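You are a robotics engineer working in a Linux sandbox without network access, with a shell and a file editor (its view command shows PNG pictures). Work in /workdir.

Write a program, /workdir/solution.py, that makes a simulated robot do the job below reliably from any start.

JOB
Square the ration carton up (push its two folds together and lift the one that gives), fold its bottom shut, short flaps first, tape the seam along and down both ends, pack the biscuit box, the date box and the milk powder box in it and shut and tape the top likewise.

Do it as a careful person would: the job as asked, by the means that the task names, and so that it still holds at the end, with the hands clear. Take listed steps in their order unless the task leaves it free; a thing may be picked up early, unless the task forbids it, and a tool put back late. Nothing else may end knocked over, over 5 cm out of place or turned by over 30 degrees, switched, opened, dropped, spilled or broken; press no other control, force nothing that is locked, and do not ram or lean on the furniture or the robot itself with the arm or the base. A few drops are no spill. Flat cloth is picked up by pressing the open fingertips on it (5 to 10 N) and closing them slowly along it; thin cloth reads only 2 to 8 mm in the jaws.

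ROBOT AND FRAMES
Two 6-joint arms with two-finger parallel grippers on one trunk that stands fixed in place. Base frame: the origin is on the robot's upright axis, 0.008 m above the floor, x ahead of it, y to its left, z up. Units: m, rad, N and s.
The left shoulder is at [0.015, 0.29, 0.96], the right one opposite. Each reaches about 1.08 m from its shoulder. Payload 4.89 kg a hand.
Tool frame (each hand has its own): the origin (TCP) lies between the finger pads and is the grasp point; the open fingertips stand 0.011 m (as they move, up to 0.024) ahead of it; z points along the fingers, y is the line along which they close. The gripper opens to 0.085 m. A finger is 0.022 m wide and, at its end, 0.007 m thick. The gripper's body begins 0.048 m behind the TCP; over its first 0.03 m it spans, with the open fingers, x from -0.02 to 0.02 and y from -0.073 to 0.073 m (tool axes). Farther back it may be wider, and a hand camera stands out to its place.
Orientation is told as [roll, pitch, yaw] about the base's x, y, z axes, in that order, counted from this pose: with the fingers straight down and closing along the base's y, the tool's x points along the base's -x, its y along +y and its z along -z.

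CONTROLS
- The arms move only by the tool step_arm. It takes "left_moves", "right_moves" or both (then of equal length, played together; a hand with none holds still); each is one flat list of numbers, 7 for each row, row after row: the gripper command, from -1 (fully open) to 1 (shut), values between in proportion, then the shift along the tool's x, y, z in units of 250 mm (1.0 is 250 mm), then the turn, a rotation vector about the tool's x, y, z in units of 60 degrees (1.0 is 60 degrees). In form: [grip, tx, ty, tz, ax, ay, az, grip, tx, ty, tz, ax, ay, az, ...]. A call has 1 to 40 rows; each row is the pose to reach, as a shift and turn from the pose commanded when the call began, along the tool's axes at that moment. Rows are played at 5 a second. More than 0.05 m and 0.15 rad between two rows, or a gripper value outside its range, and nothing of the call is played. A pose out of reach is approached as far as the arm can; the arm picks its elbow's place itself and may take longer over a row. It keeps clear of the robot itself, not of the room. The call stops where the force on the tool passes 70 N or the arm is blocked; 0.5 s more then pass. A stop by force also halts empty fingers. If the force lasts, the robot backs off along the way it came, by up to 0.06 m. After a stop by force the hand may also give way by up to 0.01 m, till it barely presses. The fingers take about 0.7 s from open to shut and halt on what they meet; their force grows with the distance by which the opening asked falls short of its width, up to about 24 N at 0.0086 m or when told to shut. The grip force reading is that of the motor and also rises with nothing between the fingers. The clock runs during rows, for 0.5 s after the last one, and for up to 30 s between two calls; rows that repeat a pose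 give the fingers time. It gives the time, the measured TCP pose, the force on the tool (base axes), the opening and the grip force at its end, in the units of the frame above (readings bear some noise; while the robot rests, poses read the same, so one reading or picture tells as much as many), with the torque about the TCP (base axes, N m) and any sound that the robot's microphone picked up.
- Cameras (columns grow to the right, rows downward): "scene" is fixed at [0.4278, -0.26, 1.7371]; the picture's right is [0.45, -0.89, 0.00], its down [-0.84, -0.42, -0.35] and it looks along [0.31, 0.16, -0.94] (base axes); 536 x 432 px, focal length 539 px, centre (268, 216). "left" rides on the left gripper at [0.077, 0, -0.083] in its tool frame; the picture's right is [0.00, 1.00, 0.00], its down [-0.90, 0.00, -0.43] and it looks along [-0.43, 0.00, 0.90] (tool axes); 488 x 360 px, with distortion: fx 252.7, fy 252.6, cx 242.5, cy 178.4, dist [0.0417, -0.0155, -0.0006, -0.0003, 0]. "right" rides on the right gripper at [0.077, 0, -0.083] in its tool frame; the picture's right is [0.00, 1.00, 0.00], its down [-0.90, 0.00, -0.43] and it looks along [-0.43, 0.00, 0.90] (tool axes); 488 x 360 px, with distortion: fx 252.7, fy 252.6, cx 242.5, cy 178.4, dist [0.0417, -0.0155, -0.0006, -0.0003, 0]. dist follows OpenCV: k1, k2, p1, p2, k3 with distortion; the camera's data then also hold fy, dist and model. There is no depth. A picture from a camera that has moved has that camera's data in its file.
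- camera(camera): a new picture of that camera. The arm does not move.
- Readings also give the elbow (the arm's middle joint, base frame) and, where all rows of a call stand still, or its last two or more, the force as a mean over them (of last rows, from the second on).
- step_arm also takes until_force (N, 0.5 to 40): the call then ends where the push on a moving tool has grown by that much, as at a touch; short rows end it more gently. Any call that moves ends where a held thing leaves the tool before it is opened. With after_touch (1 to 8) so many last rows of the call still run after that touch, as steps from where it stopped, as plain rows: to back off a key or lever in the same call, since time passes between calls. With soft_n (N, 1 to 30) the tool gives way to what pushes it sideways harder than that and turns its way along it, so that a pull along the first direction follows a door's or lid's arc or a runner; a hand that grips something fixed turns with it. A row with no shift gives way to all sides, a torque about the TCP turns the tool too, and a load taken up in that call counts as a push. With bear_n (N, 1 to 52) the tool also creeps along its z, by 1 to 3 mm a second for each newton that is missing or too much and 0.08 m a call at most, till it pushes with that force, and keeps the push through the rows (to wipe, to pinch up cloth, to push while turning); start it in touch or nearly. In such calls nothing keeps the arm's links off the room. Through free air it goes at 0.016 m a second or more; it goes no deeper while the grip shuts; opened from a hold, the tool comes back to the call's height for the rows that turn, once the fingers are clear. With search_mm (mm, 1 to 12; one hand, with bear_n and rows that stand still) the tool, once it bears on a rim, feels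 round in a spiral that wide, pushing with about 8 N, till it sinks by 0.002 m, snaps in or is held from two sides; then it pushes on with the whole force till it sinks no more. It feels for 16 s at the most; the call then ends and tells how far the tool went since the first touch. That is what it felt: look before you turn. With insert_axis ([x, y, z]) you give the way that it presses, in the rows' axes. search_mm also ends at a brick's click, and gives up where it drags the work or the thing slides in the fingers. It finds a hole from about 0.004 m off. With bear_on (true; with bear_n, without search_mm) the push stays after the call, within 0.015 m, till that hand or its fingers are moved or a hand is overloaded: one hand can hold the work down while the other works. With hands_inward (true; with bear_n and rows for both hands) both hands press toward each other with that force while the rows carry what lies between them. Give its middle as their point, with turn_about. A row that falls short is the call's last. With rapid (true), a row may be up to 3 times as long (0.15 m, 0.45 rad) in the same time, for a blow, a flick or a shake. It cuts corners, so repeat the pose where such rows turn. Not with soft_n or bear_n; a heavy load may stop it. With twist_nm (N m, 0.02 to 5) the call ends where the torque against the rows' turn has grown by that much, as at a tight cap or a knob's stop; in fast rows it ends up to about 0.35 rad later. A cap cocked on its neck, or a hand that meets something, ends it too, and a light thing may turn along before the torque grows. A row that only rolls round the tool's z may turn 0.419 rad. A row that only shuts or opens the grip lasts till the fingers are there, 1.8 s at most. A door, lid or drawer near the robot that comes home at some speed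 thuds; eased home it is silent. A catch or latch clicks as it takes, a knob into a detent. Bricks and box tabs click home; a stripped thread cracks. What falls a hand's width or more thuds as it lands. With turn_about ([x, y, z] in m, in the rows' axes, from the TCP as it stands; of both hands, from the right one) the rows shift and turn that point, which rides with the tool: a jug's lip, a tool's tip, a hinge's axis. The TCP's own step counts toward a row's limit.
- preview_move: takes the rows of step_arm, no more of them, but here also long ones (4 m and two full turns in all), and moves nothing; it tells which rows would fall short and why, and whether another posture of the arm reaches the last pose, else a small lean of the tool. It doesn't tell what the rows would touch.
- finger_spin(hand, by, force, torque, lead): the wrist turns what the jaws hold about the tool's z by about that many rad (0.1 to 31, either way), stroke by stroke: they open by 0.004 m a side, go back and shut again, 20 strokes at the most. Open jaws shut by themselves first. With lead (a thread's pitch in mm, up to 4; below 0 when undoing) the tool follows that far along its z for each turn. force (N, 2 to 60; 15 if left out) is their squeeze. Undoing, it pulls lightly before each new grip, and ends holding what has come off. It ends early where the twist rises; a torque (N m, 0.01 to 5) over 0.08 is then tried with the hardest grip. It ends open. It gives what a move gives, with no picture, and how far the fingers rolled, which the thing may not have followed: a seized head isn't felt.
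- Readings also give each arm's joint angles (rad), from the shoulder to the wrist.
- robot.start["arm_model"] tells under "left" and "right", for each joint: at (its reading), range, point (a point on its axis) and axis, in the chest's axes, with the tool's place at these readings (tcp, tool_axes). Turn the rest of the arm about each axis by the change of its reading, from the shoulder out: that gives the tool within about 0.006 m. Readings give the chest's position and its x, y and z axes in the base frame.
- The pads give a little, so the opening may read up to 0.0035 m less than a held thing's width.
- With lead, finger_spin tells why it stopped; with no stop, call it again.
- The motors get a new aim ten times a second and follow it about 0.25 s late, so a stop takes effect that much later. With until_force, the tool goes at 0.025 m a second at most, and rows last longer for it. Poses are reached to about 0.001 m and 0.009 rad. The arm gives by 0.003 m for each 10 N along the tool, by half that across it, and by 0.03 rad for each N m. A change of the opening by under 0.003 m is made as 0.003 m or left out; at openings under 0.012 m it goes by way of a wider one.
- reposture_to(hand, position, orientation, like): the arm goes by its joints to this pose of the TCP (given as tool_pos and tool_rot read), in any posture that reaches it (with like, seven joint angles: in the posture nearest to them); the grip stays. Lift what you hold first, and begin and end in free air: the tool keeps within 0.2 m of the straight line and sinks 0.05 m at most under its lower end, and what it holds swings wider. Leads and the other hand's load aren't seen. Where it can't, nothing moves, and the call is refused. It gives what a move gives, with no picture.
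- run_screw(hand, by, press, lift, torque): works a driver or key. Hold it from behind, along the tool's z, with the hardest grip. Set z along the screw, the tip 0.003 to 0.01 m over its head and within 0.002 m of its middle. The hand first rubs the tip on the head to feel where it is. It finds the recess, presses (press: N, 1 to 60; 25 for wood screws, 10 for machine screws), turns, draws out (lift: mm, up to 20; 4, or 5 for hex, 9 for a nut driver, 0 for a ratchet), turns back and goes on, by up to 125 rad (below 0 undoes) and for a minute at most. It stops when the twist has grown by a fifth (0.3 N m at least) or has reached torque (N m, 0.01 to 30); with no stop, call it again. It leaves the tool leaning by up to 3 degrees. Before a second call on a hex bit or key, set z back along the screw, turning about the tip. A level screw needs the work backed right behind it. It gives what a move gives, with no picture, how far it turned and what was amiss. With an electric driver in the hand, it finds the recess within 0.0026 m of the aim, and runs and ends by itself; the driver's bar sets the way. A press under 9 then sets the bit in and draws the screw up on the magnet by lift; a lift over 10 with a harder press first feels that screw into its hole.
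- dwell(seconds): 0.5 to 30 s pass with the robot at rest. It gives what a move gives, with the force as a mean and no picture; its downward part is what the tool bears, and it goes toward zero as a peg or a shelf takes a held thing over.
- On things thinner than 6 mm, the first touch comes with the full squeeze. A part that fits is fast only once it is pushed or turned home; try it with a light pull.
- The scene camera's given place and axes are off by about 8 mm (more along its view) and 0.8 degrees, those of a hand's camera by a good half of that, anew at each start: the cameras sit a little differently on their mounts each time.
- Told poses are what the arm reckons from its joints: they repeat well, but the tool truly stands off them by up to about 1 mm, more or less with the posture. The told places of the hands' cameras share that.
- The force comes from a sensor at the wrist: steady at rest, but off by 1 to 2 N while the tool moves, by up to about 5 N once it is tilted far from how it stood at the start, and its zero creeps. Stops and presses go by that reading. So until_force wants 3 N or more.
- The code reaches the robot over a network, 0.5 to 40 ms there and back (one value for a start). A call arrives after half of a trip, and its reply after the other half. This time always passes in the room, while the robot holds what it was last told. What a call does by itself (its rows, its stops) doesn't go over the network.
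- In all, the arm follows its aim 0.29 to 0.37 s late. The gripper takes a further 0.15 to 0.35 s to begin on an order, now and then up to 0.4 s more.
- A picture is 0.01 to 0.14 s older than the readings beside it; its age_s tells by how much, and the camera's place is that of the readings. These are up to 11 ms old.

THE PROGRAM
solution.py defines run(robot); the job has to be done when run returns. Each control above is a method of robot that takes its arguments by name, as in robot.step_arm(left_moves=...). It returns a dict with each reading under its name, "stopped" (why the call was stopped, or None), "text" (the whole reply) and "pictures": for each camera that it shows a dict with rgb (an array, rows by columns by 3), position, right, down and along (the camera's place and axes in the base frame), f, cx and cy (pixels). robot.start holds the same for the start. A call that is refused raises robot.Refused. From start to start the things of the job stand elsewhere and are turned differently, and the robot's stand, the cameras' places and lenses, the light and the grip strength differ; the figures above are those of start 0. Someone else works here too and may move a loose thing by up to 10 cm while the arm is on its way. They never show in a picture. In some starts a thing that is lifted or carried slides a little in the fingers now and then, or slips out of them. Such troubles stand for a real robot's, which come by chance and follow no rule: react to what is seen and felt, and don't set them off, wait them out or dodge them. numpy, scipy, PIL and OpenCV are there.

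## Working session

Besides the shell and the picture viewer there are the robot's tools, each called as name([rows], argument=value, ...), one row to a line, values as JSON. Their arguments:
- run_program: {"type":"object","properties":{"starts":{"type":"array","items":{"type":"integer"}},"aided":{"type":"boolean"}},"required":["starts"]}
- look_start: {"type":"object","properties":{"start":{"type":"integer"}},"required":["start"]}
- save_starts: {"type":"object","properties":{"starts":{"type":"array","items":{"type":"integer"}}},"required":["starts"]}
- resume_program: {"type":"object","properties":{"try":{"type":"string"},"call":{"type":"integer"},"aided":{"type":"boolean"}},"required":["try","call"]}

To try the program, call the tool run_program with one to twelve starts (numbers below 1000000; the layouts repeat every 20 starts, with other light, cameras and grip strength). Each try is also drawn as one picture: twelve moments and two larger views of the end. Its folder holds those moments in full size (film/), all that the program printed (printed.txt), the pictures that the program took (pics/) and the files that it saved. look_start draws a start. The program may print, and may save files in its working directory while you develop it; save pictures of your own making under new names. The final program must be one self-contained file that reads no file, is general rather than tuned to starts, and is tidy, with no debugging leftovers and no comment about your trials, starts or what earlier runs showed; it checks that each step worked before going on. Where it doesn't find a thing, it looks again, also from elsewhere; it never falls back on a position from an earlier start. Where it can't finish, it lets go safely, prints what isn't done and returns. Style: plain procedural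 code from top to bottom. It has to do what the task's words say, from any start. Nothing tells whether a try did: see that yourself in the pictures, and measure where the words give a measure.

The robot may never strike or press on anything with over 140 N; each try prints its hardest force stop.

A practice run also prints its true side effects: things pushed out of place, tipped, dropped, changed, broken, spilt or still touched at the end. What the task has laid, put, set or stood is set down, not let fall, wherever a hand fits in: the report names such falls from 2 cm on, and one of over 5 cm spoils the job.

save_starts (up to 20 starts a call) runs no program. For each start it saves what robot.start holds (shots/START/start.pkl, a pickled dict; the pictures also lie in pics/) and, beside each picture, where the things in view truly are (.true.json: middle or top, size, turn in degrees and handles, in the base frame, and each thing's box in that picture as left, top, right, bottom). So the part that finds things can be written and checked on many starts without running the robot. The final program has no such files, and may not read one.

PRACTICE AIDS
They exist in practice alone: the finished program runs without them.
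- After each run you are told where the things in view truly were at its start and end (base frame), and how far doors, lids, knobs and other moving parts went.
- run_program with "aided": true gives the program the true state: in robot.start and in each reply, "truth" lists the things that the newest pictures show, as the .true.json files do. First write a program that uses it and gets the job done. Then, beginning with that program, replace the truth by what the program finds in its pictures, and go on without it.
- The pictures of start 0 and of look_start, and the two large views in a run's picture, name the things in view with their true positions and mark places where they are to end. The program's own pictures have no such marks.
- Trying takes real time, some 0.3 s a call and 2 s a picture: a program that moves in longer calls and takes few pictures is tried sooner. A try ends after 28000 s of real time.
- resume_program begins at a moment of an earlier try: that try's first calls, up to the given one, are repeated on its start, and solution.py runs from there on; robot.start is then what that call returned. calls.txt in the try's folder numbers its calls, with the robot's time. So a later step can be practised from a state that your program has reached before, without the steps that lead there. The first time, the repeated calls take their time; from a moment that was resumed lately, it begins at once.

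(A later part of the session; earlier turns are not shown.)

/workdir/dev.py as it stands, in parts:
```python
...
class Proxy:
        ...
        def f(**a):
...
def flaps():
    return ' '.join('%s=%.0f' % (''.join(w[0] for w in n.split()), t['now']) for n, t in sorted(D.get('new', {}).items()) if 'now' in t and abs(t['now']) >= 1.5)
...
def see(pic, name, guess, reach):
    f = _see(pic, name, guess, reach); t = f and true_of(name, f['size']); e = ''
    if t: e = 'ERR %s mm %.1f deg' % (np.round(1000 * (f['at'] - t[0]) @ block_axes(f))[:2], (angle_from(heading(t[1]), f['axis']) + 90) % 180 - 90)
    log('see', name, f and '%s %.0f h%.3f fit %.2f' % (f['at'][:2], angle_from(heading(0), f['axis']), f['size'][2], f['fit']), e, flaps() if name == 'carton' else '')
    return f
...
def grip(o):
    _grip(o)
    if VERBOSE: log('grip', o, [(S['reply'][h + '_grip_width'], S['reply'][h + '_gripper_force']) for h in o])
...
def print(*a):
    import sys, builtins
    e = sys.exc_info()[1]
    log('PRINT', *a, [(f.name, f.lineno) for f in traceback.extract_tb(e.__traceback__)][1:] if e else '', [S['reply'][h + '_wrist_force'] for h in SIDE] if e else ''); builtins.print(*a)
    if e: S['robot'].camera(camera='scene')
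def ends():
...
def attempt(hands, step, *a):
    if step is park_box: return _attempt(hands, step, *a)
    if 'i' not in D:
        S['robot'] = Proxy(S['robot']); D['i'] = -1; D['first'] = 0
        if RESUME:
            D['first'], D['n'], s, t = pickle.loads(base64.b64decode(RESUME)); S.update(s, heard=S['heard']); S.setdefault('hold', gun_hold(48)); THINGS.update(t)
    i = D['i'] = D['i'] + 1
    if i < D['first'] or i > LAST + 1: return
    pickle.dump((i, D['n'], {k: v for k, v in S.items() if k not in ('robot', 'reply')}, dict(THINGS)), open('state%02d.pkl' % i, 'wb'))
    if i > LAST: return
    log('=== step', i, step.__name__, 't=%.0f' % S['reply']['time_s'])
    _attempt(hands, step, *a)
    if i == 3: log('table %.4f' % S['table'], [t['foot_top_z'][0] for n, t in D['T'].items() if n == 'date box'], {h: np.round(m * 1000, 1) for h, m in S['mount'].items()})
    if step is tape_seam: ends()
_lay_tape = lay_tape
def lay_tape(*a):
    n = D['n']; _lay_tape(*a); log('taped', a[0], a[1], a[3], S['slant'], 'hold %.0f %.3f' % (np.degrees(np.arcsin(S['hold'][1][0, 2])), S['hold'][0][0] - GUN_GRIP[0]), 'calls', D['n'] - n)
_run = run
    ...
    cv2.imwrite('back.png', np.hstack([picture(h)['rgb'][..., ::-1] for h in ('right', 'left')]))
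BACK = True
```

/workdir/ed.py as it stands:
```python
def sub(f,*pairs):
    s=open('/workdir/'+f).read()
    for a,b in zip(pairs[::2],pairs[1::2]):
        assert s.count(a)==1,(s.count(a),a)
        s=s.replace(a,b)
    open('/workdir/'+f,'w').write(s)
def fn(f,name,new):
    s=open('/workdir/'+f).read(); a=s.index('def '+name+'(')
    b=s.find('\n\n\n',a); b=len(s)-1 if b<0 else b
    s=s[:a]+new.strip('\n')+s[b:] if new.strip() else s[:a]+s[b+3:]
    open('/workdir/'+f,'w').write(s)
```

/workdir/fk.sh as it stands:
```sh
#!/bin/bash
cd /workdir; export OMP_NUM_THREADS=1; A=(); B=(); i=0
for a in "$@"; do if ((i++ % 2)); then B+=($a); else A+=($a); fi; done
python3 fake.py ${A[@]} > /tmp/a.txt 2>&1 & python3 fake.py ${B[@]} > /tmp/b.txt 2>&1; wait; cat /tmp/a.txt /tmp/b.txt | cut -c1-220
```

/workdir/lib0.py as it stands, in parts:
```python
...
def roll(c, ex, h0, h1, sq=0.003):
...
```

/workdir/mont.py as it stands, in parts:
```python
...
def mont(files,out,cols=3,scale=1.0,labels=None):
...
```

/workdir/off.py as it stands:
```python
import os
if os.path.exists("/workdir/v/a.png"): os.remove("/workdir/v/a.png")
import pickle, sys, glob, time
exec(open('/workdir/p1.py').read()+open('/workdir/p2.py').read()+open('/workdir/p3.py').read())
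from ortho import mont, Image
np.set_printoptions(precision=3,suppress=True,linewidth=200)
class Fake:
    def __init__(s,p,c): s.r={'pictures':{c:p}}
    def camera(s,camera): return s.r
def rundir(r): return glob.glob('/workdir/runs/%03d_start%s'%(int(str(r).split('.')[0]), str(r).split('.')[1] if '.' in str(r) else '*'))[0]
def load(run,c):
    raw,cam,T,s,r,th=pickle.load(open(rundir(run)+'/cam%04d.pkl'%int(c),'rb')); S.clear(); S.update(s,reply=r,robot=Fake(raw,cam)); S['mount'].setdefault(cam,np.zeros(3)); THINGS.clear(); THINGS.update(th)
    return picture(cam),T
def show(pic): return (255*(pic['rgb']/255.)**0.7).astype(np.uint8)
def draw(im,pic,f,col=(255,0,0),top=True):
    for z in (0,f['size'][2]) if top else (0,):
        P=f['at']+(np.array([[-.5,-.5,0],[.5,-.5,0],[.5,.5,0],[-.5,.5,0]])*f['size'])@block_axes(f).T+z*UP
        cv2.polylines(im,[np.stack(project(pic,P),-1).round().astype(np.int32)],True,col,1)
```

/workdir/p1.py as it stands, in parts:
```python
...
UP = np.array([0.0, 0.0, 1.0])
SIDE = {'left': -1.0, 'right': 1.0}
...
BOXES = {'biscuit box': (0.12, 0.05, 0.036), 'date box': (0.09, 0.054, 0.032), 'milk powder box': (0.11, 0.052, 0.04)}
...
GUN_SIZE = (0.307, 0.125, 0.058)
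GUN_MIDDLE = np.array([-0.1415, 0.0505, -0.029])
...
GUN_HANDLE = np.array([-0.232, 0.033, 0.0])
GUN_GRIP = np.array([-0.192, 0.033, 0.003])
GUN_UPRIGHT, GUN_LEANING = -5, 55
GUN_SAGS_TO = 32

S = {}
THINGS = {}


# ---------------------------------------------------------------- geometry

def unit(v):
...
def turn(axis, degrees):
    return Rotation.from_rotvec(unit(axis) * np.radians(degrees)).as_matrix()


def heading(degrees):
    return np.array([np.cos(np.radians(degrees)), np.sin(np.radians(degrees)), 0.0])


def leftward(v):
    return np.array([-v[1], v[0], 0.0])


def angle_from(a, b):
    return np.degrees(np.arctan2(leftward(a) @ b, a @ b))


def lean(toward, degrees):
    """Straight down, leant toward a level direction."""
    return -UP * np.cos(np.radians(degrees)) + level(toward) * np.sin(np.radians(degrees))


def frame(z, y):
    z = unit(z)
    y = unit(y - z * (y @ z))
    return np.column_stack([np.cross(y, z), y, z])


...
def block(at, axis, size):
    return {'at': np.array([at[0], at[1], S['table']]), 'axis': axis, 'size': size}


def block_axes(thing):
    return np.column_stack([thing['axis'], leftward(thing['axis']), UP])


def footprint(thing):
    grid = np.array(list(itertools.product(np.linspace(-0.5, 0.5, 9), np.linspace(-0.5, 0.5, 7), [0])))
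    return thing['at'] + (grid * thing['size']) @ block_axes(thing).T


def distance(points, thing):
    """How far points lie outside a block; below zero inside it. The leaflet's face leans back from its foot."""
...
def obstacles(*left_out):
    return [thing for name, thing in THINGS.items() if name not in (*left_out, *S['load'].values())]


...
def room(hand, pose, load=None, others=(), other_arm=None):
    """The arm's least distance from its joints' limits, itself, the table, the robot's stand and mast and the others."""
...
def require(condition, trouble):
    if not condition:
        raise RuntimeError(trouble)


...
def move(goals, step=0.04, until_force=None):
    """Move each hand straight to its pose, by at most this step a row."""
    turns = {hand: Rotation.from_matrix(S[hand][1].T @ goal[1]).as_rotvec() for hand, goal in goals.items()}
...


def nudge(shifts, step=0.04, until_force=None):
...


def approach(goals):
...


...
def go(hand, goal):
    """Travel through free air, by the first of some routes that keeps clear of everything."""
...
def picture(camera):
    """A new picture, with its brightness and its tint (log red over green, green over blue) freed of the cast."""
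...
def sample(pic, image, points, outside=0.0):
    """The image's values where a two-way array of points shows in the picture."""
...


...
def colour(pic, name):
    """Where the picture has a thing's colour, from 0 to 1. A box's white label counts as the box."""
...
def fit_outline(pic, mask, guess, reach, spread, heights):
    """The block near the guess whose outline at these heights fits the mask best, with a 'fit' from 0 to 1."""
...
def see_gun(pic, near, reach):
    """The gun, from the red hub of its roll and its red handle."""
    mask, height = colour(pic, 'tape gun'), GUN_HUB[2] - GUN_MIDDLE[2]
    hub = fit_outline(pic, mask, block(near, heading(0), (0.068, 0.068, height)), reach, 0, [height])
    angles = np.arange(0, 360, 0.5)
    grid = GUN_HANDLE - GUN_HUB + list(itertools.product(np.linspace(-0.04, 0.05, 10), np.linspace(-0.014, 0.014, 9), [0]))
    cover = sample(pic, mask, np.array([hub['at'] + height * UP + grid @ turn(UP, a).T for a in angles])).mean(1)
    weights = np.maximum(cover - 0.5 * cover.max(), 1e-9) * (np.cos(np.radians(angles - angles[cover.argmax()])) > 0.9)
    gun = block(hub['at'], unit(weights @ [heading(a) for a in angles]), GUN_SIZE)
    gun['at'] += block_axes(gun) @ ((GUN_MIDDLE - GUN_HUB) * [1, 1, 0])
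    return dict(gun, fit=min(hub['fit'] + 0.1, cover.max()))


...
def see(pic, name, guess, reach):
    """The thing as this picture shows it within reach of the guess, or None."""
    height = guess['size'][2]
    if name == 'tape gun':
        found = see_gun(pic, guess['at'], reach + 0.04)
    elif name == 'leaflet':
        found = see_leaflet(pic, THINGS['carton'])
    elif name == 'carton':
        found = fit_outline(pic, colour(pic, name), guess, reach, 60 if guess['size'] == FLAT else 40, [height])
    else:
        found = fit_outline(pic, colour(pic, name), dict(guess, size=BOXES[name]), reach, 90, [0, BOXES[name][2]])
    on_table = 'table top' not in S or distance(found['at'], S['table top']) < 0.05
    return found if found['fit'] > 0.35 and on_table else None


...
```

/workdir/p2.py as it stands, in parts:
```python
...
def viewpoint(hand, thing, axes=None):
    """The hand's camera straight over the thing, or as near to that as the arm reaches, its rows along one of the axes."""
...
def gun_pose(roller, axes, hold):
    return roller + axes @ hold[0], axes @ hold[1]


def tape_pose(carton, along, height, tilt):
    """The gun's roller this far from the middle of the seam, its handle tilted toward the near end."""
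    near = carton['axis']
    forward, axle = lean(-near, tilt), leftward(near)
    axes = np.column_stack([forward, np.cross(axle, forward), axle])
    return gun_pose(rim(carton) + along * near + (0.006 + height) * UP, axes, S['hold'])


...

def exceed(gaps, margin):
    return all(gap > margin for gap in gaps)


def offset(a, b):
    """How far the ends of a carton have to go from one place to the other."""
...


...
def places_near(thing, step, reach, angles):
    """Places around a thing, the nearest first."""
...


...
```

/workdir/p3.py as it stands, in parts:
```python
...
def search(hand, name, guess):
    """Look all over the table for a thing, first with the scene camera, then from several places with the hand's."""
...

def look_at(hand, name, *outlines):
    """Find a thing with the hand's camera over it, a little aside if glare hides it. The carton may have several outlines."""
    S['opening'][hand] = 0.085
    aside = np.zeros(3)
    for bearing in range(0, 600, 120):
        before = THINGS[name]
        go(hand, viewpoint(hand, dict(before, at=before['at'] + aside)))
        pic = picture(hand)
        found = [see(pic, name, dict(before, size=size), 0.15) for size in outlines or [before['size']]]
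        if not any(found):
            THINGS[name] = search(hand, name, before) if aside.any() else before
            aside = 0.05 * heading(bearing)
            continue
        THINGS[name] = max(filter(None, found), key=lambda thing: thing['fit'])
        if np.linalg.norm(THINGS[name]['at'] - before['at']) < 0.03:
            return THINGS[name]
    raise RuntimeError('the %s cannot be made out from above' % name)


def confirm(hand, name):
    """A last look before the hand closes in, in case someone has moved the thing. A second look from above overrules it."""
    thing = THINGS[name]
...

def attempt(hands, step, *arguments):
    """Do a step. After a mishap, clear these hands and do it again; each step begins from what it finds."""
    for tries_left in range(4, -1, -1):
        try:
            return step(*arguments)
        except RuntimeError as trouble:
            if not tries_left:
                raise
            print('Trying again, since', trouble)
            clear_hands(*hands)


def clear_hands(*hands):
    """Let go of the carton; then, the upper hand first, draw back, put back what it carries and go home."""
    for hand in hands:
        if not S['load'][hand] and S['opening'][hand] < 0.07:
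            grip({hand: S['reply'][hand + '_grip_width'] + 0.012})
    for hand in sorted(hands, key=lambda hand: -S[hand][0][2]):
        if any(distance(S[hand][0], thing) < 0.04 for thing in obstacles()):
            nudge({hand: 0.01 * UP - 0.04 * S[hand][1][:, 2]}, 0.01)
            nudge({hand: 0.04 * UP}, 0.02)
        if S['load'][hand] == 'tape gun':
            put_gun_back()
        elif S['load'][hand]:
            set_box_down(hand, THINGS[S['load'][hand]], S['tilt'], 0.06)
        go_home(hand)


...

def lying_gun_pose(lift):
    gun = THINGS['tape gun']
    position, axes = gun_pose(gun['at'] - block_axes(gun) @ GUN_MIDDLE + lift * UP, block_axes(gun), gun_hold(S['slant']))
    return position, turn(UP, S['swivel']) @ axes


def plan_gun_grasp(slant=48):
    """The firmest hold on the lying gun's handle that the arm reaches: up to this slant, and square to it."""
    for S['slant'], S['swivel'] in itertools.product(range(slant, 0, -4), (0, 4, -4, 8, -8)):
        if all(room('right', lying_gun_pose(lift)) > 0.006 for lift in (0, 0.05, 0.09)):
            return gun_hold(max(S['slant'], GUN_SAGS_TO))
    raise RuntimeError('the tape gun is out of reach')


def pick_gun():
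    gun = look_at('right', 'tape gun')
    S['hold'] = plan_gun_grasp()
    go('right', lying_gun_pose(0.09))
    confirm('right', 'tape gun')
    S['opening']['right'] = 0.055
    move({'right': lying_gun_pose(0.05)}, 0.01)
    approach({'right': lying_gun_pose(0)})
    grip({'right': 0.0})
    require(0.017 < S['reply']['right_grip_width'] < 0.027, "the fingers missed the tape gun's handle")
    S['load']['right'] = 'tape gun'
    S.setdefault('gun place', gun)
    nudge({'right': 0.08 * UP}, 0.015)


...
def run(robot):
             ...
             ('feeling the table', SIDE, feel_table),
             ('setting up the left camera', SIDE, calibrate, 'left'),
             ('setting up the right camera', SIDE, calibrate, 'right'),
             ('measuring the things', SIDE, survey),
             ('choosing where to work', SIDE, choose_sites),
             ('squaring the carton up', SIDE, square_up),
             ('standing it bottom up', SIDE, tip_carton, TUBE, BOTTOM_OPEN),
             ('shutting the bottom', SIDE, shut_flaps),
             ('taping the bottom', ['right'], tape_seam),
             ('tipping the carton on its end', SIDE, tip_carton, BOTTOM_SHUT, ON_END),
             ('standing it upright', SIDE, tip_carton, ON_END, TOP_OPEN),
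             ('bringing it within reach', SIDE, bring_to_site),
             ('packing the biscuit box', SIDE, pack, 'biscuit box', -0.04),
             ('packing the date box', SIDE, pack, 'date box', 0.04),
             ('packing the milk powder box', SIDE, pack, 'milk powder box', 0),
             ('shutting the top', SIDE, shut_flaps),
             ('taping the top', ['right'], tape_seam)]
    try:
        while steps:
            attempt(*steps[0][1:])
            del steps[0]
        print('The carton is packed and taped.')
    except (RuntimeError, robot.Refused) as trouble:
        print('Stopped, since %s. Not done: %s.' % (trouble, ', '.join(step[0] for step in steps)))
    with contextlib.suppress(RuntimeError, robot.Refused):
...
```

View /workdir/v/a.png

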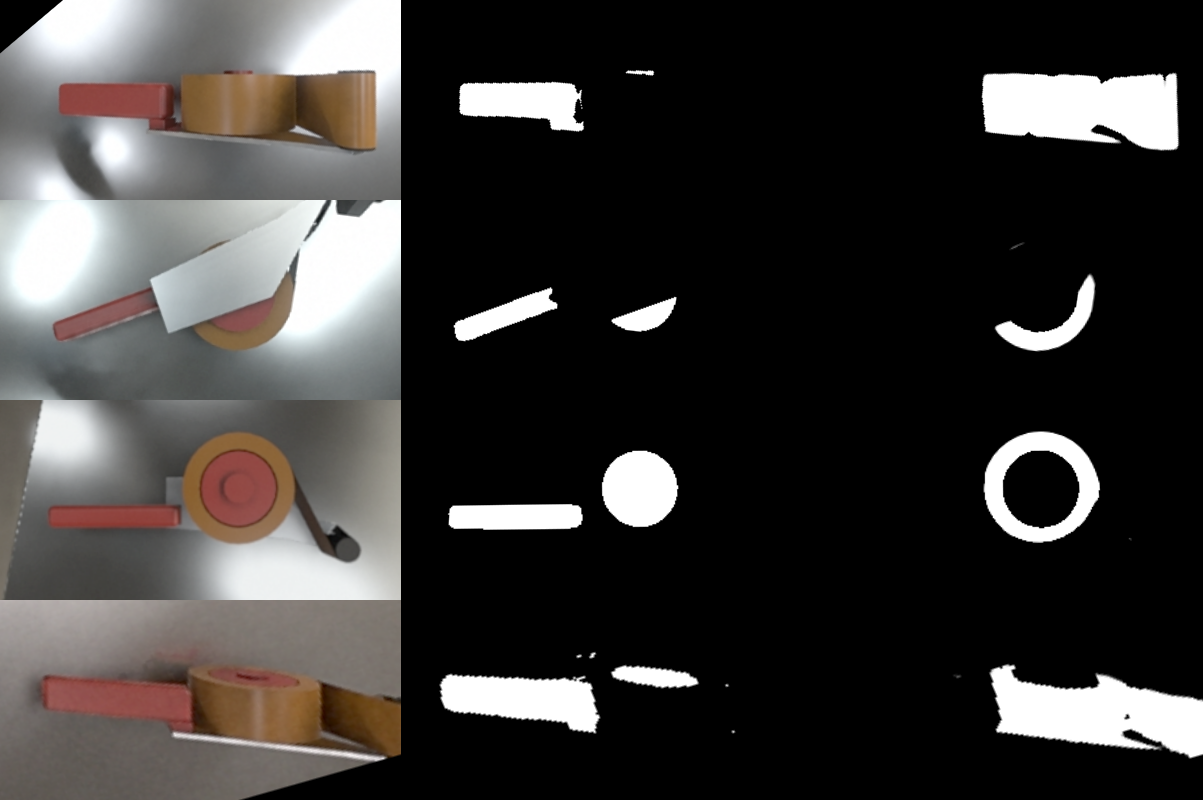

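```bash
cd /workdir && cp p1.py p1.bak && cp p2.py p2.bak && cp p3.py p3.bak && cat > e.py <<'E'
from ed import *
sub('p1.py',
"""GUN_GRIP = np.array([-0.192, 0.033, 0.003])
GUN_UPRIGHT, GUN_LEANING = -5, 55
GUN_SAGS_TO = 32
""",
"""GUN_UPRIGHT, GUN_LEANING = -5, 55
GUN_SAGS_TO = 32

# The gun rests on its side plate or, after a fall, heeled over by 90 or 180 degrees. For each of these:
# where it is gripped, how wide it is there, and at what heel it is set down again.
GUN_GRIP = {0: np.array([-0.192, 0.033, 0.003]), 90: np.array([-0.118, 0.027, -0.002]), 180: np.array([-0.204, 0.033, 0.0])}
GUN_GRIP_WIDTH = {0: 0.022, 90: 0.052, 180: 0.022}
GUN_RIGHTED_TO = {0: 0, 90: 40, 180: 95}
""",
"""        found = see_gun(pic, guess['at'], reach + 0.04)
""",
"""        found = see_gun(pic, guess['at'], reach + 0.04)
        if found['fit'] < 0.5:
            found = max(found, see_fallen_gun(pic, guess['at'], reach + 0.1), key=lambda gun: gun['fit'])
""",
"""    return dict(gun, fit=min(hub['fit'] + 0.1, cover.max()))
""",
'''    return dict(gun, heel=0, fit=min(hub['fit'] + 0.1, cover.max()))


def see_fallen_gun(pic, near, reach):
    """The gun on edge or upside down, from its red handle and from where its brown roll shows."""
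    handle = fit_outline(pic, colour(pic, 'tape gun'), block(near, heading(0), (0.112, 0.027, 0.04)), reach, 90, [0.035])
    arc = np.array([heading(angle) for angle in range(-150, -29, 10)])
    rolls = {90: 0.053 * (UP - arc @ turn(heading(0), -90)) + [0.035, 0, 0], 180: 0.046 * arc + [0.035, -0.009, 0.05]}
    guns = []
    for axis, (heel, aside, height) in itertools.product((handle['axis'], -handle['axis']), ((90, 0, 0.13), (180, -0.0175, 0.065))):
        gun = block(handle['at'] + 0.097 * axis + aside * leftward(axis), axis, (*GUN_SIZE[:2], height))
        cover = sample(pic, colour(pic, 'carton'), gun['at'] + rolls[heel][None] @ block_axes(gun).T).mean()
        guns.append(dict(gun, heel=heel, fit=(handle['fit'] + 0.2) * cover))
    return max(guns, key=lambda gun: gun['fit'])
''')
fn('p1.py','gun_hold','''
def gun_hold(slant, slide=0.0, heel=0):
    """The tool's pose in the axes of the gun that it holds."""
    return GUN_GRIP[heel] + [slide, 0, 0], turn(heading(0), heel) @ frame(lean(heading(0), slant), heading(-90))
''')
fn('p3.py','attempt','''
def attempt(hands, step, *arguments):
    """Do a step. After a mishap, clear these hands and do it again; each step begins from what it finds."""
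    for tries in itertools.count(1):
        try:
            if tries > 1:
                clear_hands(*hands)
            return step(*arguments)
        except RuntimeError as trouble:
            if tries == 6:
                raise
            print('Trying again, since', trouble)
''')
fn('p3.py','lying_gun_pose','')
sub('p2.py','''def tape_pose(''','''def lying_gun_pose(gun, gap=0.0, lift=0.0, righted=False):
    """The fingers on the gun as it rests on the table, or as it is righted there; or this gap short of it."""
    heel = GUN_RIGHTED_TO[gun['heel']] if righted else gun['heel']
    axes = block_axes(gun) @ turn(heading(0), -heel)
    middle = gun['at'] + (abs(axes[2]) @ GUN_SIZE / 2 + lift) * UP
    position, tool = gun_pose(middle - axes @ (GUN_MIDDLE * [1, 1, 0]), axes, gun_hold(S['slant'], heel=gun['heel']))
    return position + gap * (-tool[:, 2] if heel else UP), turn(UP, S['swivel']) @ tool


def tape_pose(''')
fn('p3.py','plan_gun_grasp','''
def reaches_gun(gun, righted=False):
    poses = (lying_gun_pose(gun, gap, lift, righted) for gap, lift in ((0, 0), (0.09, 0), (0, 0.05), (0, 0.09)))
    return all(room('right', pose, None, obstacles('tape gun', *BOXES)) > 0.006 for pose in poses)


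def plan_gun_grasp(gun):
    """The firmest hold that the arm reaches where the gun lies and at its place: well slanted, and square to it."""
    for S['slant'], S['swivel'] in itertools.product(range(48, -1, -4), (0, 4, -4, 8, -8)):
        if reaches_gun(gun) and (gun['heel'] or reaches_gun(S.get('gun place', gun))):
            return gun_hold(max(S['slant'], 0 if gun['heel'] else GUN_SAGS_TO), heel=gun['heel'])
    raise RuntimeError('the tape gun is out of reach')
''')
fn('p3.py','pick_gun','''
def pick_gun(gun):
    width = GUN_GRIP_WIDTH[gun['heel']]
    S['hold'] = plan_gun_grasp(gun)
    go('right', lying_gun_pose(gun, 0.09))
    if not gun['heel']:
        confirm('right', 'tape gun')
    S['opening']['right'] = width + 0.033
    move({'right': lying_gun_pose(gun, 0.06)}, 0.008)
    approach({'right': lying_gun_pose(gun)})
    grip({'right': 0.0})
    require(abs(S['reply']['right_grip_width'] - width) < 0.23 * width, 'the fingers missed the tape gun')
    S['load']['right'] = 'tape gun'
    S.setdefault('gun place', gun)
    nudge({'right': 0.08 * UP}, 0.015)
''')
fn('p3.py','put_gun_back','''
def set_gun_down():
    """Set the held gun down at its place, or as near to it as there is room to right it."""
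    heel = THINGS['tape gun']['heel']
    places = (dict(place, heel=heel) for place in places_near(S['gun place'], 0.02, 0.3, range(-120, 121, 15)))
    free = min(0.01, *gun_clearances(S['gun place'])) - 0.001
    place = next((place for place in places if reaches_gun(place, True) and exceed(gun_clearances(place), free)), None)
    require(place, 'there is no room to set the tape gun down')
    go('right', lying_gun_pose(place, 0, 0.09, True))
    require(move({'right': lying_gun_pose(place, 0, -0.012, True)}, 0.003, 6) or heel, 'the tape gun did not come down on the table')
    THINGS['tape gun'], S['load']['right'] = place, None
    grip({'right': GUN_GRIP_WIDTH[heel] + 0.033})
    move({'right': lying_gun_pose(place, 0.09, 0, True)}, 0.015)


def put_gun_back():
    """See that the gun lies on its side plate at its place; after a fall, right it and bring it there. Gives the gun."""
    for _ in range(6):
        if S['load']['right']:
            set_gun_down()
        gun = look_at('right', 'tape gun')
        if not gun['heel'] and offset(gun, S.get('gun place', gun)) < 0.03:
            S.pop('gun place', None)
            return gun
        pick_gun(gun)
    raise RuntimeError('the tape gun does not come to lie at its place')
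''')
sub('p2.py','''def exceed(''','''def gun_clearances(gun):
    points = footprint(gun)
    return -distance(points, S['table top']).max(), *(distance(points, thing).min() for thing in obstacles())


def exceed(''')
sub('p3.py',
"""            put_gun_back()
        elif""","""            set_gun_down()
        elif""",
"""    look_at('right', 'tape gun')
    S['hold'] = plan_gun_grasp()
""","""    S['hold'] = plan_gun_grasp(look_at('right', 'tape gun'))
""",
"    pick_gun()\n","    pick_gun(put_gun_back())\n",
"""0.008)
    put_gun_back()
""","""0.008)
""",
"""             ('taping the bottom', ['right'], tape_seam),
""","""             ('taping the bottom', ['right'], tape_seam),
             ('laying the tape gun down', SIDE, put_gun_back),
""",
"""             ('taping the top', ['right'], tape_seam)]""","""             ('taping the top', ['right'], tape_seam),
             ('putting the tape gun back', SIDE, put_gun_back)]""")
sub('dev.py',"GUN_GRIP[0])","GUN_GRIP[0][0])","if step is tape_seam: ends()","if step is put_gun_back: ends()","BACK = True","BACK = False",
"'%s %.0f h%.3f fit %.2f' % (f['at'][:2],","'%s heel%s %.0f h%.3f fit %.2f'.replace('heel', 'heel' if 'heel' in f else '') % (f['at'][:2], f.get('heel', ''),",
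"e, flaps() if name == 'carton' else '')","e, flaps() if name == 'carton' else 'tilt %s' % D.get('new', {}).get('red tape gun' if name == 'tape gun' else name, {}).get('tilt'))")
E
python3 e.py; cat > t25.py <<'E'
from off import *
import os
for r,cs in (('52.9',range(604,630)),('52.10',range(335,378)),('52.12',range(230,262))):
  for c in cs:
    if not os.path.exists(rundir(r)+'/cam%04d.pkl'%c): continue
    pic,T=load(r,c); g=THINGS['tape gun']; t0=time.time()
    reach=0.7 if 'dist' not in pic else 0.15
    a=see_gun(pic,g['at'],reach+.04); b=see_fallen_gun(pic,g['at'],reach+.1); t=T.get('red tape gun')
    print(r,c,reach,'normal %.2f'%a['fit'],'fallen %.2f'%b['fit'],b['heel'],b['at'][:2],'%.0f'%angle_from(heading(0),b['axis']),t and (t['centre'][:2],t['yaw'],t['tilt']),'%.1fs'%(time.time()-t0))
E
python3 t25.py; cat fake.py
```

```text
52.9 604 0.7 normal 0.36 fallen 0.61 90 [ 0.774 -0.519] -40 ([0.774, -0.523], -38.0, 90) 1.2s
52.9 609 0.15 normal 0.14 fallen 0.83 90 [ 0.783 -0.531] -35 ([0.774, -0.525], -36.0, 90) 0.3s
52.9 611 0.15 normal 0.19 fallen 0.75 90 [ 0.782 -0.533] -37 ([0.774, -0.525], -36.0, 90) 0.3s
52.9 613 0.7 normal 0.40 fallen 0.63 90 [ 0.773 -0.521] -37 None 1.2s
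52.9 615 0.15 normal 0.19 fallen 0.65 90 [ 0.783 -0.526] -34 ([0.774, -0.525], -36.0, 90) 0.3s
52.9 617 0.7 normal 0.40 fallen 0.63 90 [ 0.773 -0.521] -37 None 1.2s
52.9 619 0.15 normal 0.17 fallen 0.64 90 [ 0.791 -0.521] -29 ([0.774, -0.525], -36.0, 90) 0.3s
52.9 621 0.7 normal 0.39 fallen 0.63 90 [ 0.762 -0.534] -44 None 1.3s
52.9 623 0.15 normal 0.22 fallen 0.74 90 [ 0.786 -0.53 ] -35 ([0.774, -0.525], -36.0, 90) 0.3s
52.9 625 0.7 normal 0.40 fallen 0.63 90 [ 0.773 -0.521] -37 None 1.3s
52.9 626 0.7 normal 0.40 fallen 0.63 90 [ 0.774 -0.521] -37 None 1.2s
52.9 628 0.15 normal 0.19 fallen 0.68 90 [ 0.788 -0.528] -33 ([0.774, -0.525], -36.0, 90) 0.3s
52.10 335 0.7 normal 0.34 fallen 0.11 180 [ 0.803 -0.476] -24 ([0.796, -0.467], -22.0, 177) 1.2s
52.10 339 0.15 normal 0.38 fallen 0.06 180 [ 0.782 -0.474] -27 ([0.795, -0.46], -21.0, 176) 0.3s
52.10 341 0.15 normal 0.36 fallen 0.87 180 [ 0.797 -0.458] -21 ([0.796, -0.458], -21.0, 175) 0.3s
52.10 343 0.15 normal 0.35 fallen 0.65 180 [ 0.799 -0.462] -23 ([0.796, -0.457], -22.0, 176) 0.3s
52.10 344 0.7 normal 0.00 fallen 0.00 90 [ 0.471 -0.722] 11 ([0.796, -0.457], -22.0, 176) 1.3s
52.10 347 0.15 normal 0.36 fallen 0.84 180 [ 0.792 -0.454] -22 ([0.795, -0.454], -22.0, 176) 0.3s
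52.10 351 0.7 normal 0.01 fallen 0.06 90 [ 0.763 -0.483] 156 ([0.796, -0.451], -22.0, 176) 1.2s
52.10 359 0.15 normal 0.36 fallen 0.84 180 [ 0.797 -0.452] -22 ([0.796, -0.451], -22.0, 176) 0.3s
52.10 362 0.15 normal 0.35 fallen 0.67 180 [ 0.8   -0.456] -24 ([0.796, -0.451], -22.0, 176) 0.3s
52.10 365 0.7 normal 0.01 fallen 0.05 90 [ 0.761 -0.481] 156 ([0.796, -0.451], -22.0, 176) 1.2s
52.10 373 0.15 normal 0.36 fallen 0.87 180 [ 0.796 -0.451] -22 ([0.796, -0.451], -22.0, 176) 0.3s
52.10 376 0.15 normal 0.35 fallen 0.66 180 [ 0.8   -0.456] -23 ([0.796, -0.451], -22.0, 176) 0.3s
52.12 230 0.15 normal 0.83 fallen 0.32 90 [ 0.599 -0.697] 23 ([0.594, -0.681], 23.0, 0) 0.3s
52.12 232 0.15 normal 0.57 fallen 0.07 90 [ 0.622 -0.686] 24 ([0.594, -0.681], 23.0, 0) 0.3s
52.12 238 0.7 normal 0.39 fallen 0.04 90 [ 0.592 -0.699] -22 ([0.569, -0.691], -15.0, 90) 1.2s
52.12 242 0.15 normal 0.16 fallen 0.78 90 [ 0.583 -0.691] -15 ([0.569, -0.691], -15.0, 90) 0.3s
52.12 244 0.15 normal 0.15 fallen 0.87 90 [ 0.584 -0.693] -16 ([0.569, -0.691], -15.0, 90) 0.3s
52.12 246 0.7 normal 0.41 fallen 0.00 90 [ 0.559 -0.697] -22 None 1.2s
52.12 248 0.15 normal 0.18 fallen 0.58 90 [ 0.58  -0.689] -15 ([0.569, -0.691], -15.0, 90) 0.3s
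52.12 250 0.7 normal 0.42 fallen 0.04 90 [ 0.559 -0.697] -22 None 1.3s
52.12 252 0.15 normal 0.19 fallen 0.69 90 [ 0.583 -0.683] -10 ([0.569, -0.691], -15.0, 90) 0.3s
52.12 254 0.7 normal 0.42 fallen 0.00 90 [ 0.564 -0.683] -18 None 1.2s
52.12 256 0.15 normal 0.16 fallen 0.82 90 [ 0.585 -0.691] -15 ([0.569, -0.691], -15.0, 90) 0.3s
52.12 258 0.7 normal 0.40 fallen 0.03 90 [ 0.559 -0.697] -22 None 1.2s
52.12 259 0.7 normal 0.42 fallen 0.00 90 [ 0.564 -0.682] -18 None 1.2s
52.12 261 0.15 normal 0.17 fallen 0.74 90 [ 0.584 -0.69 ] -14 ([0.569, -0.691], -15.0, 90) 0.3s
# kinematic dry run: python3 fake.py layout[:seed]... ; a run id like 42.13 uses its survey pictures
import pickle, sys, time, traceback, inspect
exec(open('p1.py').read()+open('p2.py').read()+open('p3.py').read())
np.set_printoptions(precision=3,suppress=True,linewidth=200)
class Refused(Exception): pass
W={}
def where():
    return '/'.join('%s:%d'%(f.name,f.lineno) for f in traceback.extract_stack() if f.filename=='<string>' and f.name not in ('run','attempt','play','move','nudge','approach','go_home'))
def note(k,v,lim):
    if v<lim and v<W.get(k,(9,))[0]: W[k]=(round(float(v),3),where())
class Robot:
    Refused=Refused
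    def __init__(s): s.P={h:home(h) for h in SIDE}; s.t=0; s.start=s.reply()
    def reply(s):
        r={'stopped':None,'text':'heard: rip, rip, snap','time_s':s.t}
        for h in SIDE:
            r.update({h+'_tool_pos':s.P[h][0],h+'_tool_rot':Rotation.from_matrix(s.P[h][1]@np.diag([-1,1,-1.])).as_euler('xyz'),h+'_wrist_force':np.zeros(3),h+'_grip_width':0.022,h+'_gripper_force':5})
        return r
    def dwell(s,seconds): s.t+=seconds; return s.reply()
    def step_arm(s,until_force=None,**m):
        m={k[:-6]:np.reshape(v,(-1,7)) for k,v in m.items()}; P0=dict(s.P); s.t+=0.5
        for i in range(len(next(iter(m.values())))):
            s.t+=0.2
            for h,r in m.items():
                p=P0[h][0]+P0[h][1]@r[i,1:4]*0.25,P0[h][1]@Rotation.from_rotvec(r[i,4:]*np.radians(60)).as_matrix()
                if np.linalg.norm(p[0]-s.P[h][0])>0.05 or Rotation.from_matrix(p[1].T@s.P[h][1]).magnitude()>0.15 or abs(r[i,0])>1: raise Refused('row '+where())
                s.P[h]=p
            A={h:arm_balls(h,s.P[h],S['load'][h]) for h in SIDE}
            for h in m:
                q=joints(h,s.P[h]); note('reach '+h,-9 if q is None else np.minimum(q-JOINT_RANGE[:,0],JOINT_RANGE[:,1]-q).min(),0.02)
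                if q is None: continue
                a=A[h]
                for n in THINGS:
                    if n in S['load'].values(): continue
                    b=a if n=='leaflet' else a[:24] if n=='carton' else a[[*range(26),30]]+[0,0,0.015*(n=='tape gun'),0]
                    note(n,(distance(b[:,:3],THINGS[n])-b[:,3]).min(),0.005) if not (n=='carton' and 'pack' in where()) else 0
                note('back '+h+where().split(':')[0],(a[:,0]-a[:,3]).min(),-0.185)
                note('stand',(np.maximum(a[:,0]-0.18,a[:,2]-0.82)-a[:,3]).min(),0.005)
            if all(a is not None for a in A.values()): note('arms',arms_apart(A['left'][:31],A['right'][:31]),0.003)
        return s.reply()
def see(pic,name,guess,reach):
    t=THINGS.get(name) or T0[name]
    if name=='carton' and t['size']!=guess['size']: return None
    return dict(t,fit=0.8)
picture=see_hold=lambda c:None
see_table=lambda p:TB
def press(ways,force,reach=0): nudge({h:w*0.008 for h,w in ways.items()},0.004) if 'lay_tape' not in where() or reach else 0
push=lambda w:9
_rq=require
def require(c,t): _rq(c or 'lie flat' in t,t)
def plan(name,zones):
    im=np.full((330,420,3),255,np.uint8); px=lambda P:np.stack([(0.85-P[...,1])/0.004,(1.3-P[...,0])/0.004],-1).round().astype(np.int32)
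    for f,col in [(S['table top'],(0,160,0))]+[(z,(255,0,0)) for z in zones]+[(t,(0,0,255)) for t in THINGS.values()]:
        cv2.polylines(im,[px(f['at']+(np.array([[-.5,-.5,0],[.5,-.5,0],[.5,.5,0],[-.5,.5,0]])*f['size'])@block_axes(f).T)],True,col,1)
    for h in SIDE: cv2.circle(im,tuple(map(int,px(shoulder(h)))),int(0.9/0.004),(150,150,150),1)
    cv2.imwrite('v/plan%s.png'%name,im)
_move=move
def move(g,step=0.04,until_force=None):
    _move(g,max(step,0.02),until_force); return until_force==6
def touch_down(h,d,force=4): nudge({h:-(0.06 if d==0.11 else 0.012)*UP}); return True
_fs=find_site
def find_site(*a):
    f=_fs(*a); SITES.setdefault(a[1].__name__[0],'%s %.0f m%.3f'%(f['at'][:2].round(2),angle_from(heading(0),f['axis']),min(site_gaps(f,a[1])))); SITES['gun']=S['slant'],S['swivel']; return f
_go=go
def go(h,goal):
    try: _go(h,goal)
    except RuntimeError:
        a=surroundings(h); builtins.print('   go',h,S[h][0],goal[0],joints(h,S[h]),joints(h,goal),room(h,S[h],*a),room(h,goal,*a),[leg(h,S[h],shifted(S[h],z*UP)) is not None for z in (0.05,0.1,0.2)]); raise
_pb=park_box
def park_box(*a): SITES['parks']=SITES.get('parks',0)+1; plan(arg,a[1]); _pb(*a)
import builtins
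def print(*a):
    e=sys.exc_info()[1]
    if e: builtins.print('   !!',e,[(f.name,f.lineno) for f in traceback.extract_tb(e.__traceback__)][1:]); raise SystemExit
for arg in sys.argv[1:]:
    s,_,seed=arg.partition(':'); S.clear(); W.clear(); SITES={}; t0=time.time()
    T0,TB=pickle.load(open(f'v/things{s}.pkl','rb'))
    if 'tape gun' not in T0:
        import json,glob
        g=[t for f in glob.glob(f'shots/{s}/pics/*.true.json') for t in (lambda j:j if isinstance(j,list) else j['things'])(json.load(open(f))) if 'gun' in t['name']]
        T0['tape gun']=dict(at=np.array([*g[0]['centre'][:2],0.74]),axis=heading(g[0]['yaw']),size=GUN_SIZE) if g else dict(at=T0['carton']['at']+0.33*T0['carton']['axis'],axis=leftward(T0['carton']['axis']),size=GUN_SIZE)
    if seed:
        g=np.random.default_rng(int(seed)); sh=np.append(g.normal(0,0.008,2),0)
        for t in (*T0.values(),TB): t['at']=t['at']+sh+np.append(g.normal(0,0.005,2),0); t['axis']=turn(UP,g.normal(0,1))@t['axis']
    R=Robot()
    try: run(R)
    except SystemExit: pass
    builtins.print(arg,SITES,'t=%.0f cpu=%.0f'%(R.t,time.time()-t0),*['\n      %s %s'%kv for kv in W.items()],flush=True)
```

```bash
cd /workdir && grep -h "see tape gun" runs/04[2-9]*/log.txt runs/050*/log.txt runs/052_start1[345]/log.txt | grep -o "fit [0-9.]*\|None" | sort | uniq -c | tr '\n' ';'; python3 - <<'E'
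from off import *
ims=[]
for r,c in (('52.10',335),('52.10',339)):
    pic,T=load(r,c); im=show(pic); g=THINGS['tape gun']
    h=fit_outline(pic, colour(pic, 'tape gun'), block(g['at'], heading(0), (0.112, 0.027, 0.04)), 0.25, 90, [0.035]); draw(im,pic,h); print(h)
    ims+=[Image.fromarray(im),Image.fromarray((255.*colour(pic,'tape gun')).astype(np.uint8)),Image.fromarray((255*colour(pic,'carton')).astype(np.uint8))]
mont(ims,'v/a.png',3,0.9,['']*len(ims))
E
```

```text
      2 fit 0.45;      1 fit 0.47;      1 fit 0.55;      3 fit 0.56;      9 fit 0.57;     11 fit 0.58;      7 fit 0.59;      2 fit 0.60;      1 fit 0.61;      1 fit 0.62;      2 fit 0.63;      1 fit 0.64;      1 fit 0.65;      1 fit 0.66;      1 fit 0.71;      1 fit 0.74;      1 fit 0.77;      1 fit 0.78;      2 fit 0.79;      6 fit 0.80;      9 fit 0.81;     16 fit 0.82;     41 fit 0.83;     23 fit 0.84;      1 fit 0.85;{'at': array([ 0.722, -0.421,  0.73 ]), 'axis': array([ 0.914, -0.407,  0.   ]), 'size': (0.112, 0.027, 0.04), 'fit': np.float64(0.5571394639415995)}
{'at': array([ 0.704, -0.414,  0.73 ]), 'axis': array([ 0.887, -0.462,  0.   ]), 'size': (0.112, 0.027, 0.04), 'fit': np.float64(0.29982357535265813)}
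```

View /workdir/v/a.png

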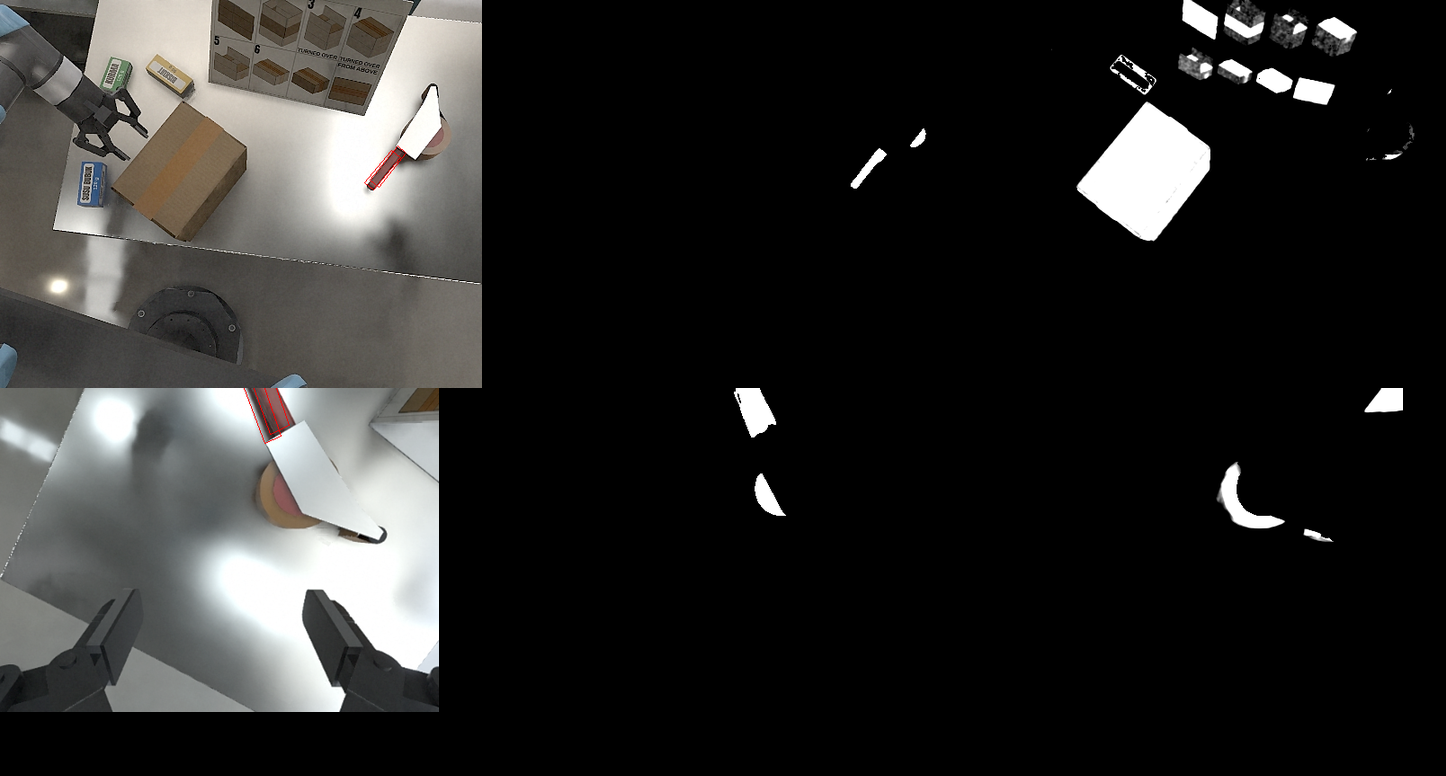

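```bash
cd /workdir && for n in carton "biscuit box" "date box" "milk powder box"; do echo $n; grep -h "see $n" runs/050*/log.txt runs/052*/log.txt | grep -o "fit [0-9].[0-9]\|None" | sort | uniq -c | tr '\n' ';'; echo; done; cat > e.py <<'E'
from ed import *
sub('p1.py','''    for axis, (heel, aside, height) in itertools.product((handle['axis'], -handle['axis']), ((90, 0, 0.13), (180, -0.0175, 0.065))):
        gun = block(handle['at'] + 0.097 * axis + aside * leftward(axis), axis, (*GUN_SIZE[:2], height))
        cover = sample(pic, colour(pic, 'carton'), gun['at'] + rolls[heel][None] @ block_axes(gun).T).mean()
''','''    for axis, (heel, ahead, aside, height, roll) in itertools.product((handle['axis'], -handle['axis']), (on_edge, upside_down)):
        gun = block(handle['at'] + ahead * axis + aside * leftward(axis), axis, (*GUN_SIZE[:2], height))
        cover = sample(pic, colour(pic, 'carton'), gun['at'] + roll[None] @ block_axes(gun).T).mean()
''','''    rolls = {90: 0.053 * (UP - arc @ turn(heading(0), -90)) + [0.035, 0, 0], 180: 0.046 * arc + [0.035, -0.009, 0.05]}
''','''    on_edge = 90, 0.086, 0, 0.13, 0.053 * arc @ turn(heading(0), 90) + [0.035, 0, 0.053]
    upside_down = 180, 0.097, -0.0175, 0.065, 0.046 * arc + [0.035, -0.009, 0.05]
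''')
fn('p3.py','look_at','''
def look_at(hand, name, *outlines):
    """Find a thing with the hand's camera over it, a little aside if glare hides it. The carton may have several outlines."""
    S['opening'][hand] = 0.085
    aside = np.zeros(3)
    for look in range(6):
        before = THINGS[name]
        go(hand, viewpoint(hand, dict(before, at=before['at'] + aside)))
        pic = picture(hand)
        found = [see(pic, name, dict(before, size=size), 0.15) for size in outlines or [before['size']]]
        if any(found):
            THINGS[name] = max(filter(None, found), key=lambda thing: thing['fit'])
            if np.linalg.norm(THINGS[name]['at'] - before['at']) > 0.03:
                continue
            if THINGS[name]['fit'] > 0.52 - 0.02 * look:
                return THINGS[name]
        elif aside.any():
            THINGS[name] = search(hand, name, before)
        aside = 0.05 * heading(130 * look)
    raise RuntimeError('the %s cannot be made out from above' % name)
''')
sub('fake.py',"return dict(t,fit=0.8)","return dict(t,fit=0.8,heel=0)")
sub('dev.py',"THINGS.update(t)","THINGS.update(t); THINGS['tape gun'].setdefault('heel', 0)")
E
python3 e.py; ./fk.sh 0 1 2 3 4 5 6 7 8 9 10 11 12 13 14 15 16 17 18
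```

```text
carton
      6 None;     33 fit 0.3;     58 fit 0.4;     20 fit 0.5;     33 fit 0.6;    176 fit 0.7;     21 fit 0.8;
biscuit box
      9 None;      2 fit 0.5;      6 fit 0.6;      7 fit 0.7;    117 fit 0.8;
date box
     10 None;      1 fit 0.4;     16 fit 0.7;    100 fit 0.8;
milk powder box
      8 None;      3 fit 0.5;      3 fit 0.6;     13 fit 0.7;     56 fit 0.8;
0 {'s': '[ 0.69 -0.09] -78 m0.025', 'gun': (48, 0), 'c': '[0.53 0.01] 160 m0.026', 'parks': 3} t=890 cpu=10 
      tape gun (0.005, 'put_gun_back:1070/set_gun_down:1062/grip:307')
2 {'s': '[ 0.69 -0.08] -79 m0.025', 'gun': (48, 0), 'c': '[0.55 0.03] 160 m0.026', 'parks': 3} t=896 cpu=8 
      tape gun (0.005, 'put_gun_back:1070/set_gun_down:1062/grip:307')
4 {'s': '[ 0.51 -0.13] -85 m0.024', 'gun': (48, 8), 'c': '[ 0.5  -0.01] 142 m0.023', 'parks': 3} t=854 cpu=21 
      back lefttip_carton (-0.188, 'tip_carton:1201/go:379') 
      tape gun (0.005, 'put_gun_back:1070/set_gun_down:1062/grip:307')
6 {'s': '[ 0.71 -0.16] -84 m0.024', 'gun': (48, 0), 'c': '[ 0.65 -0.07] 170 m0.026', 'parks': 2} t=883 cpu=8 
      tape gun (0.005, 'put_gun_back:1070/set_gun_down:1062/grip:307')
8 {'s': '[ 0.6  -0.27] -89 m0.024', 'gun': (48, 0), 'c': '[0.53 0.01] 160 m0.026', 'parks': 3} t=863 cpu=8 
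      tape gun (0.005, 'put_gun_back:1070/set_gun_down:1062/grip:307')
10 {'s': '[ 0.6  -0.22] -88 m0.028', 'gun': (48, 0), 'c': '[0.55 0.03] 160 m0.026', 'parks': 3} t=837 cpu=7 
      tape gun (0.005, 'put_gun_back:1070/set_gun_down:1062/grip:307')
12 {'s': '[ 0.55 -0.16] -86 m0.028', 'gun': (48, 0), 'c': '[0.53 0.03] 150 m0.026', 'parks': 3} t=870 cpu=8 
      tape gun (0.005, 'put_gun_back:1070/set_gun_down:1062/grip:307')
14 {'s': '[ 0.54 -0.26] -96 m0.025', 'gun': (48, 0), 'c': '[0.53 0.01] 160 m0.026', 'parks': 3} t=830 cpu=6 
      tape gun (0.005, 'put_gun_back:1070/set_gun_down:1062/grip:307')
16 {'s': '[ 0.52 -0.23] -94 m0.028', 'gun': (48, 0), 'c': '[ 0.52 -0.02] 142 m0.025', 'parks': 2} t=836 cpu=22 
      tape gun (0.005, 'put_gun_back:1070/set_gun_down:1062/grip:307')
18 {'s': '[ 0.49 -0.08] -90 m0.027', 'gun': (32, -8), 'c': '[0.53 0.01] 160 m0.026', 'parks': 2} t=824 cpu=7 
      back lefttip_carton (-0.201, 'tip_carton:1201/go:379')
1 {'s': '[ 0.55 -0.29] -102 m0.028', 'gun': (44, 0), 'c': '[0.53 0.01] 160 m0.026', 'parks': 3} t=874 cpu=14 
      stand (0.0, 'put_gun_back:1070/set_gun_down:1060')
3 {'s': '[ 0.54 -0.2 ] -92 m0.028', 'gun': (48, 0), 'c': '[0.53 0.03] 150 m0.026', 'parks': 2} t=855 cpu=8 
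      tape gun (0.005, 'put_gun_back:1070/set_gun_down:1062/grip:307')
5 {'s': '[ 0.51 -0.14] -86 m0.026', 'gun': (40, 4), 'c': '[ 0.51 -0.  ] 156 m0.019', 'parks': 2} t=820 cpu=23 
      back lefttip_carton (-0.186, 'tip_carton:1201/go:379') 
      leaflet (0.001, 'tip_carton:1213/tip_over:1194')
7 {'s': '[ 0.5  -0.14] -93 m0.028', 'gun': (20, 0), 'c': '[0.53 0.01] 160 m0.026', 'parks': 2} t=846 cpu=14 
      back lefttip_carton (-0.194, 'tip_carton:1201/go:379')
9 {'s': '[ 0.64 -0.17] -92 m0.028', 'gun': (48, 0), 'c': '[0.57 0.03] 160 m0.026', 'parks': 3} t=874 cpu=7 
      tape gun (0.005, 'put_gun_back:1070/set_gun_down:1062/grip:307')
11 {'s': '[ 0.71 -0.2 ] -93 m0.020', 'gun': (48, -8), 'c': '[ 0.68 -0.11] 170 m0.014', 'parks': 2} t=860 cpu=32 
      tape gun (0.005, 'put_gun_back:1070/set_gun_down:1062/grip:307')
13 {'s': '[0.47 0.06] -102 m0.019', 'gun': (48, 0), 'c': '[ 0.45 -0.01] 140 m0.008', 'parks': 3} t=873 cpu=23 
      back lefttip_carton (-0.209, 'tip_carton:1201/go:379') 
      back leftshut_flaps (-0.219, 'shut_flaps:1260') 
      tape gun (0.005, 'put_gun_back:1070/set_gun_down:1062/grip:307')
15 {'s': '[ 0.52 -0.18] -88 m0.024', 'gun': (48, 0), 'c': '[ 0.5  -0.01] 142 m0.023', 'parks': 3} t=860 cpu=14 
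      tape gun (0.005, 'put_gun_back:1070/set_gun_down:1062/grip:307')
17 {'s': '[ 0.51 -0.14] -99 m0.022', 'gun': (48, 0), 'c': '[0.53 0.03] 150 m0.026', 'parks': 3} t=855 cpu=10 
      tape gun (0.005, 'put_gun_back:1070/set_gun_down:1062/grip:307')
```

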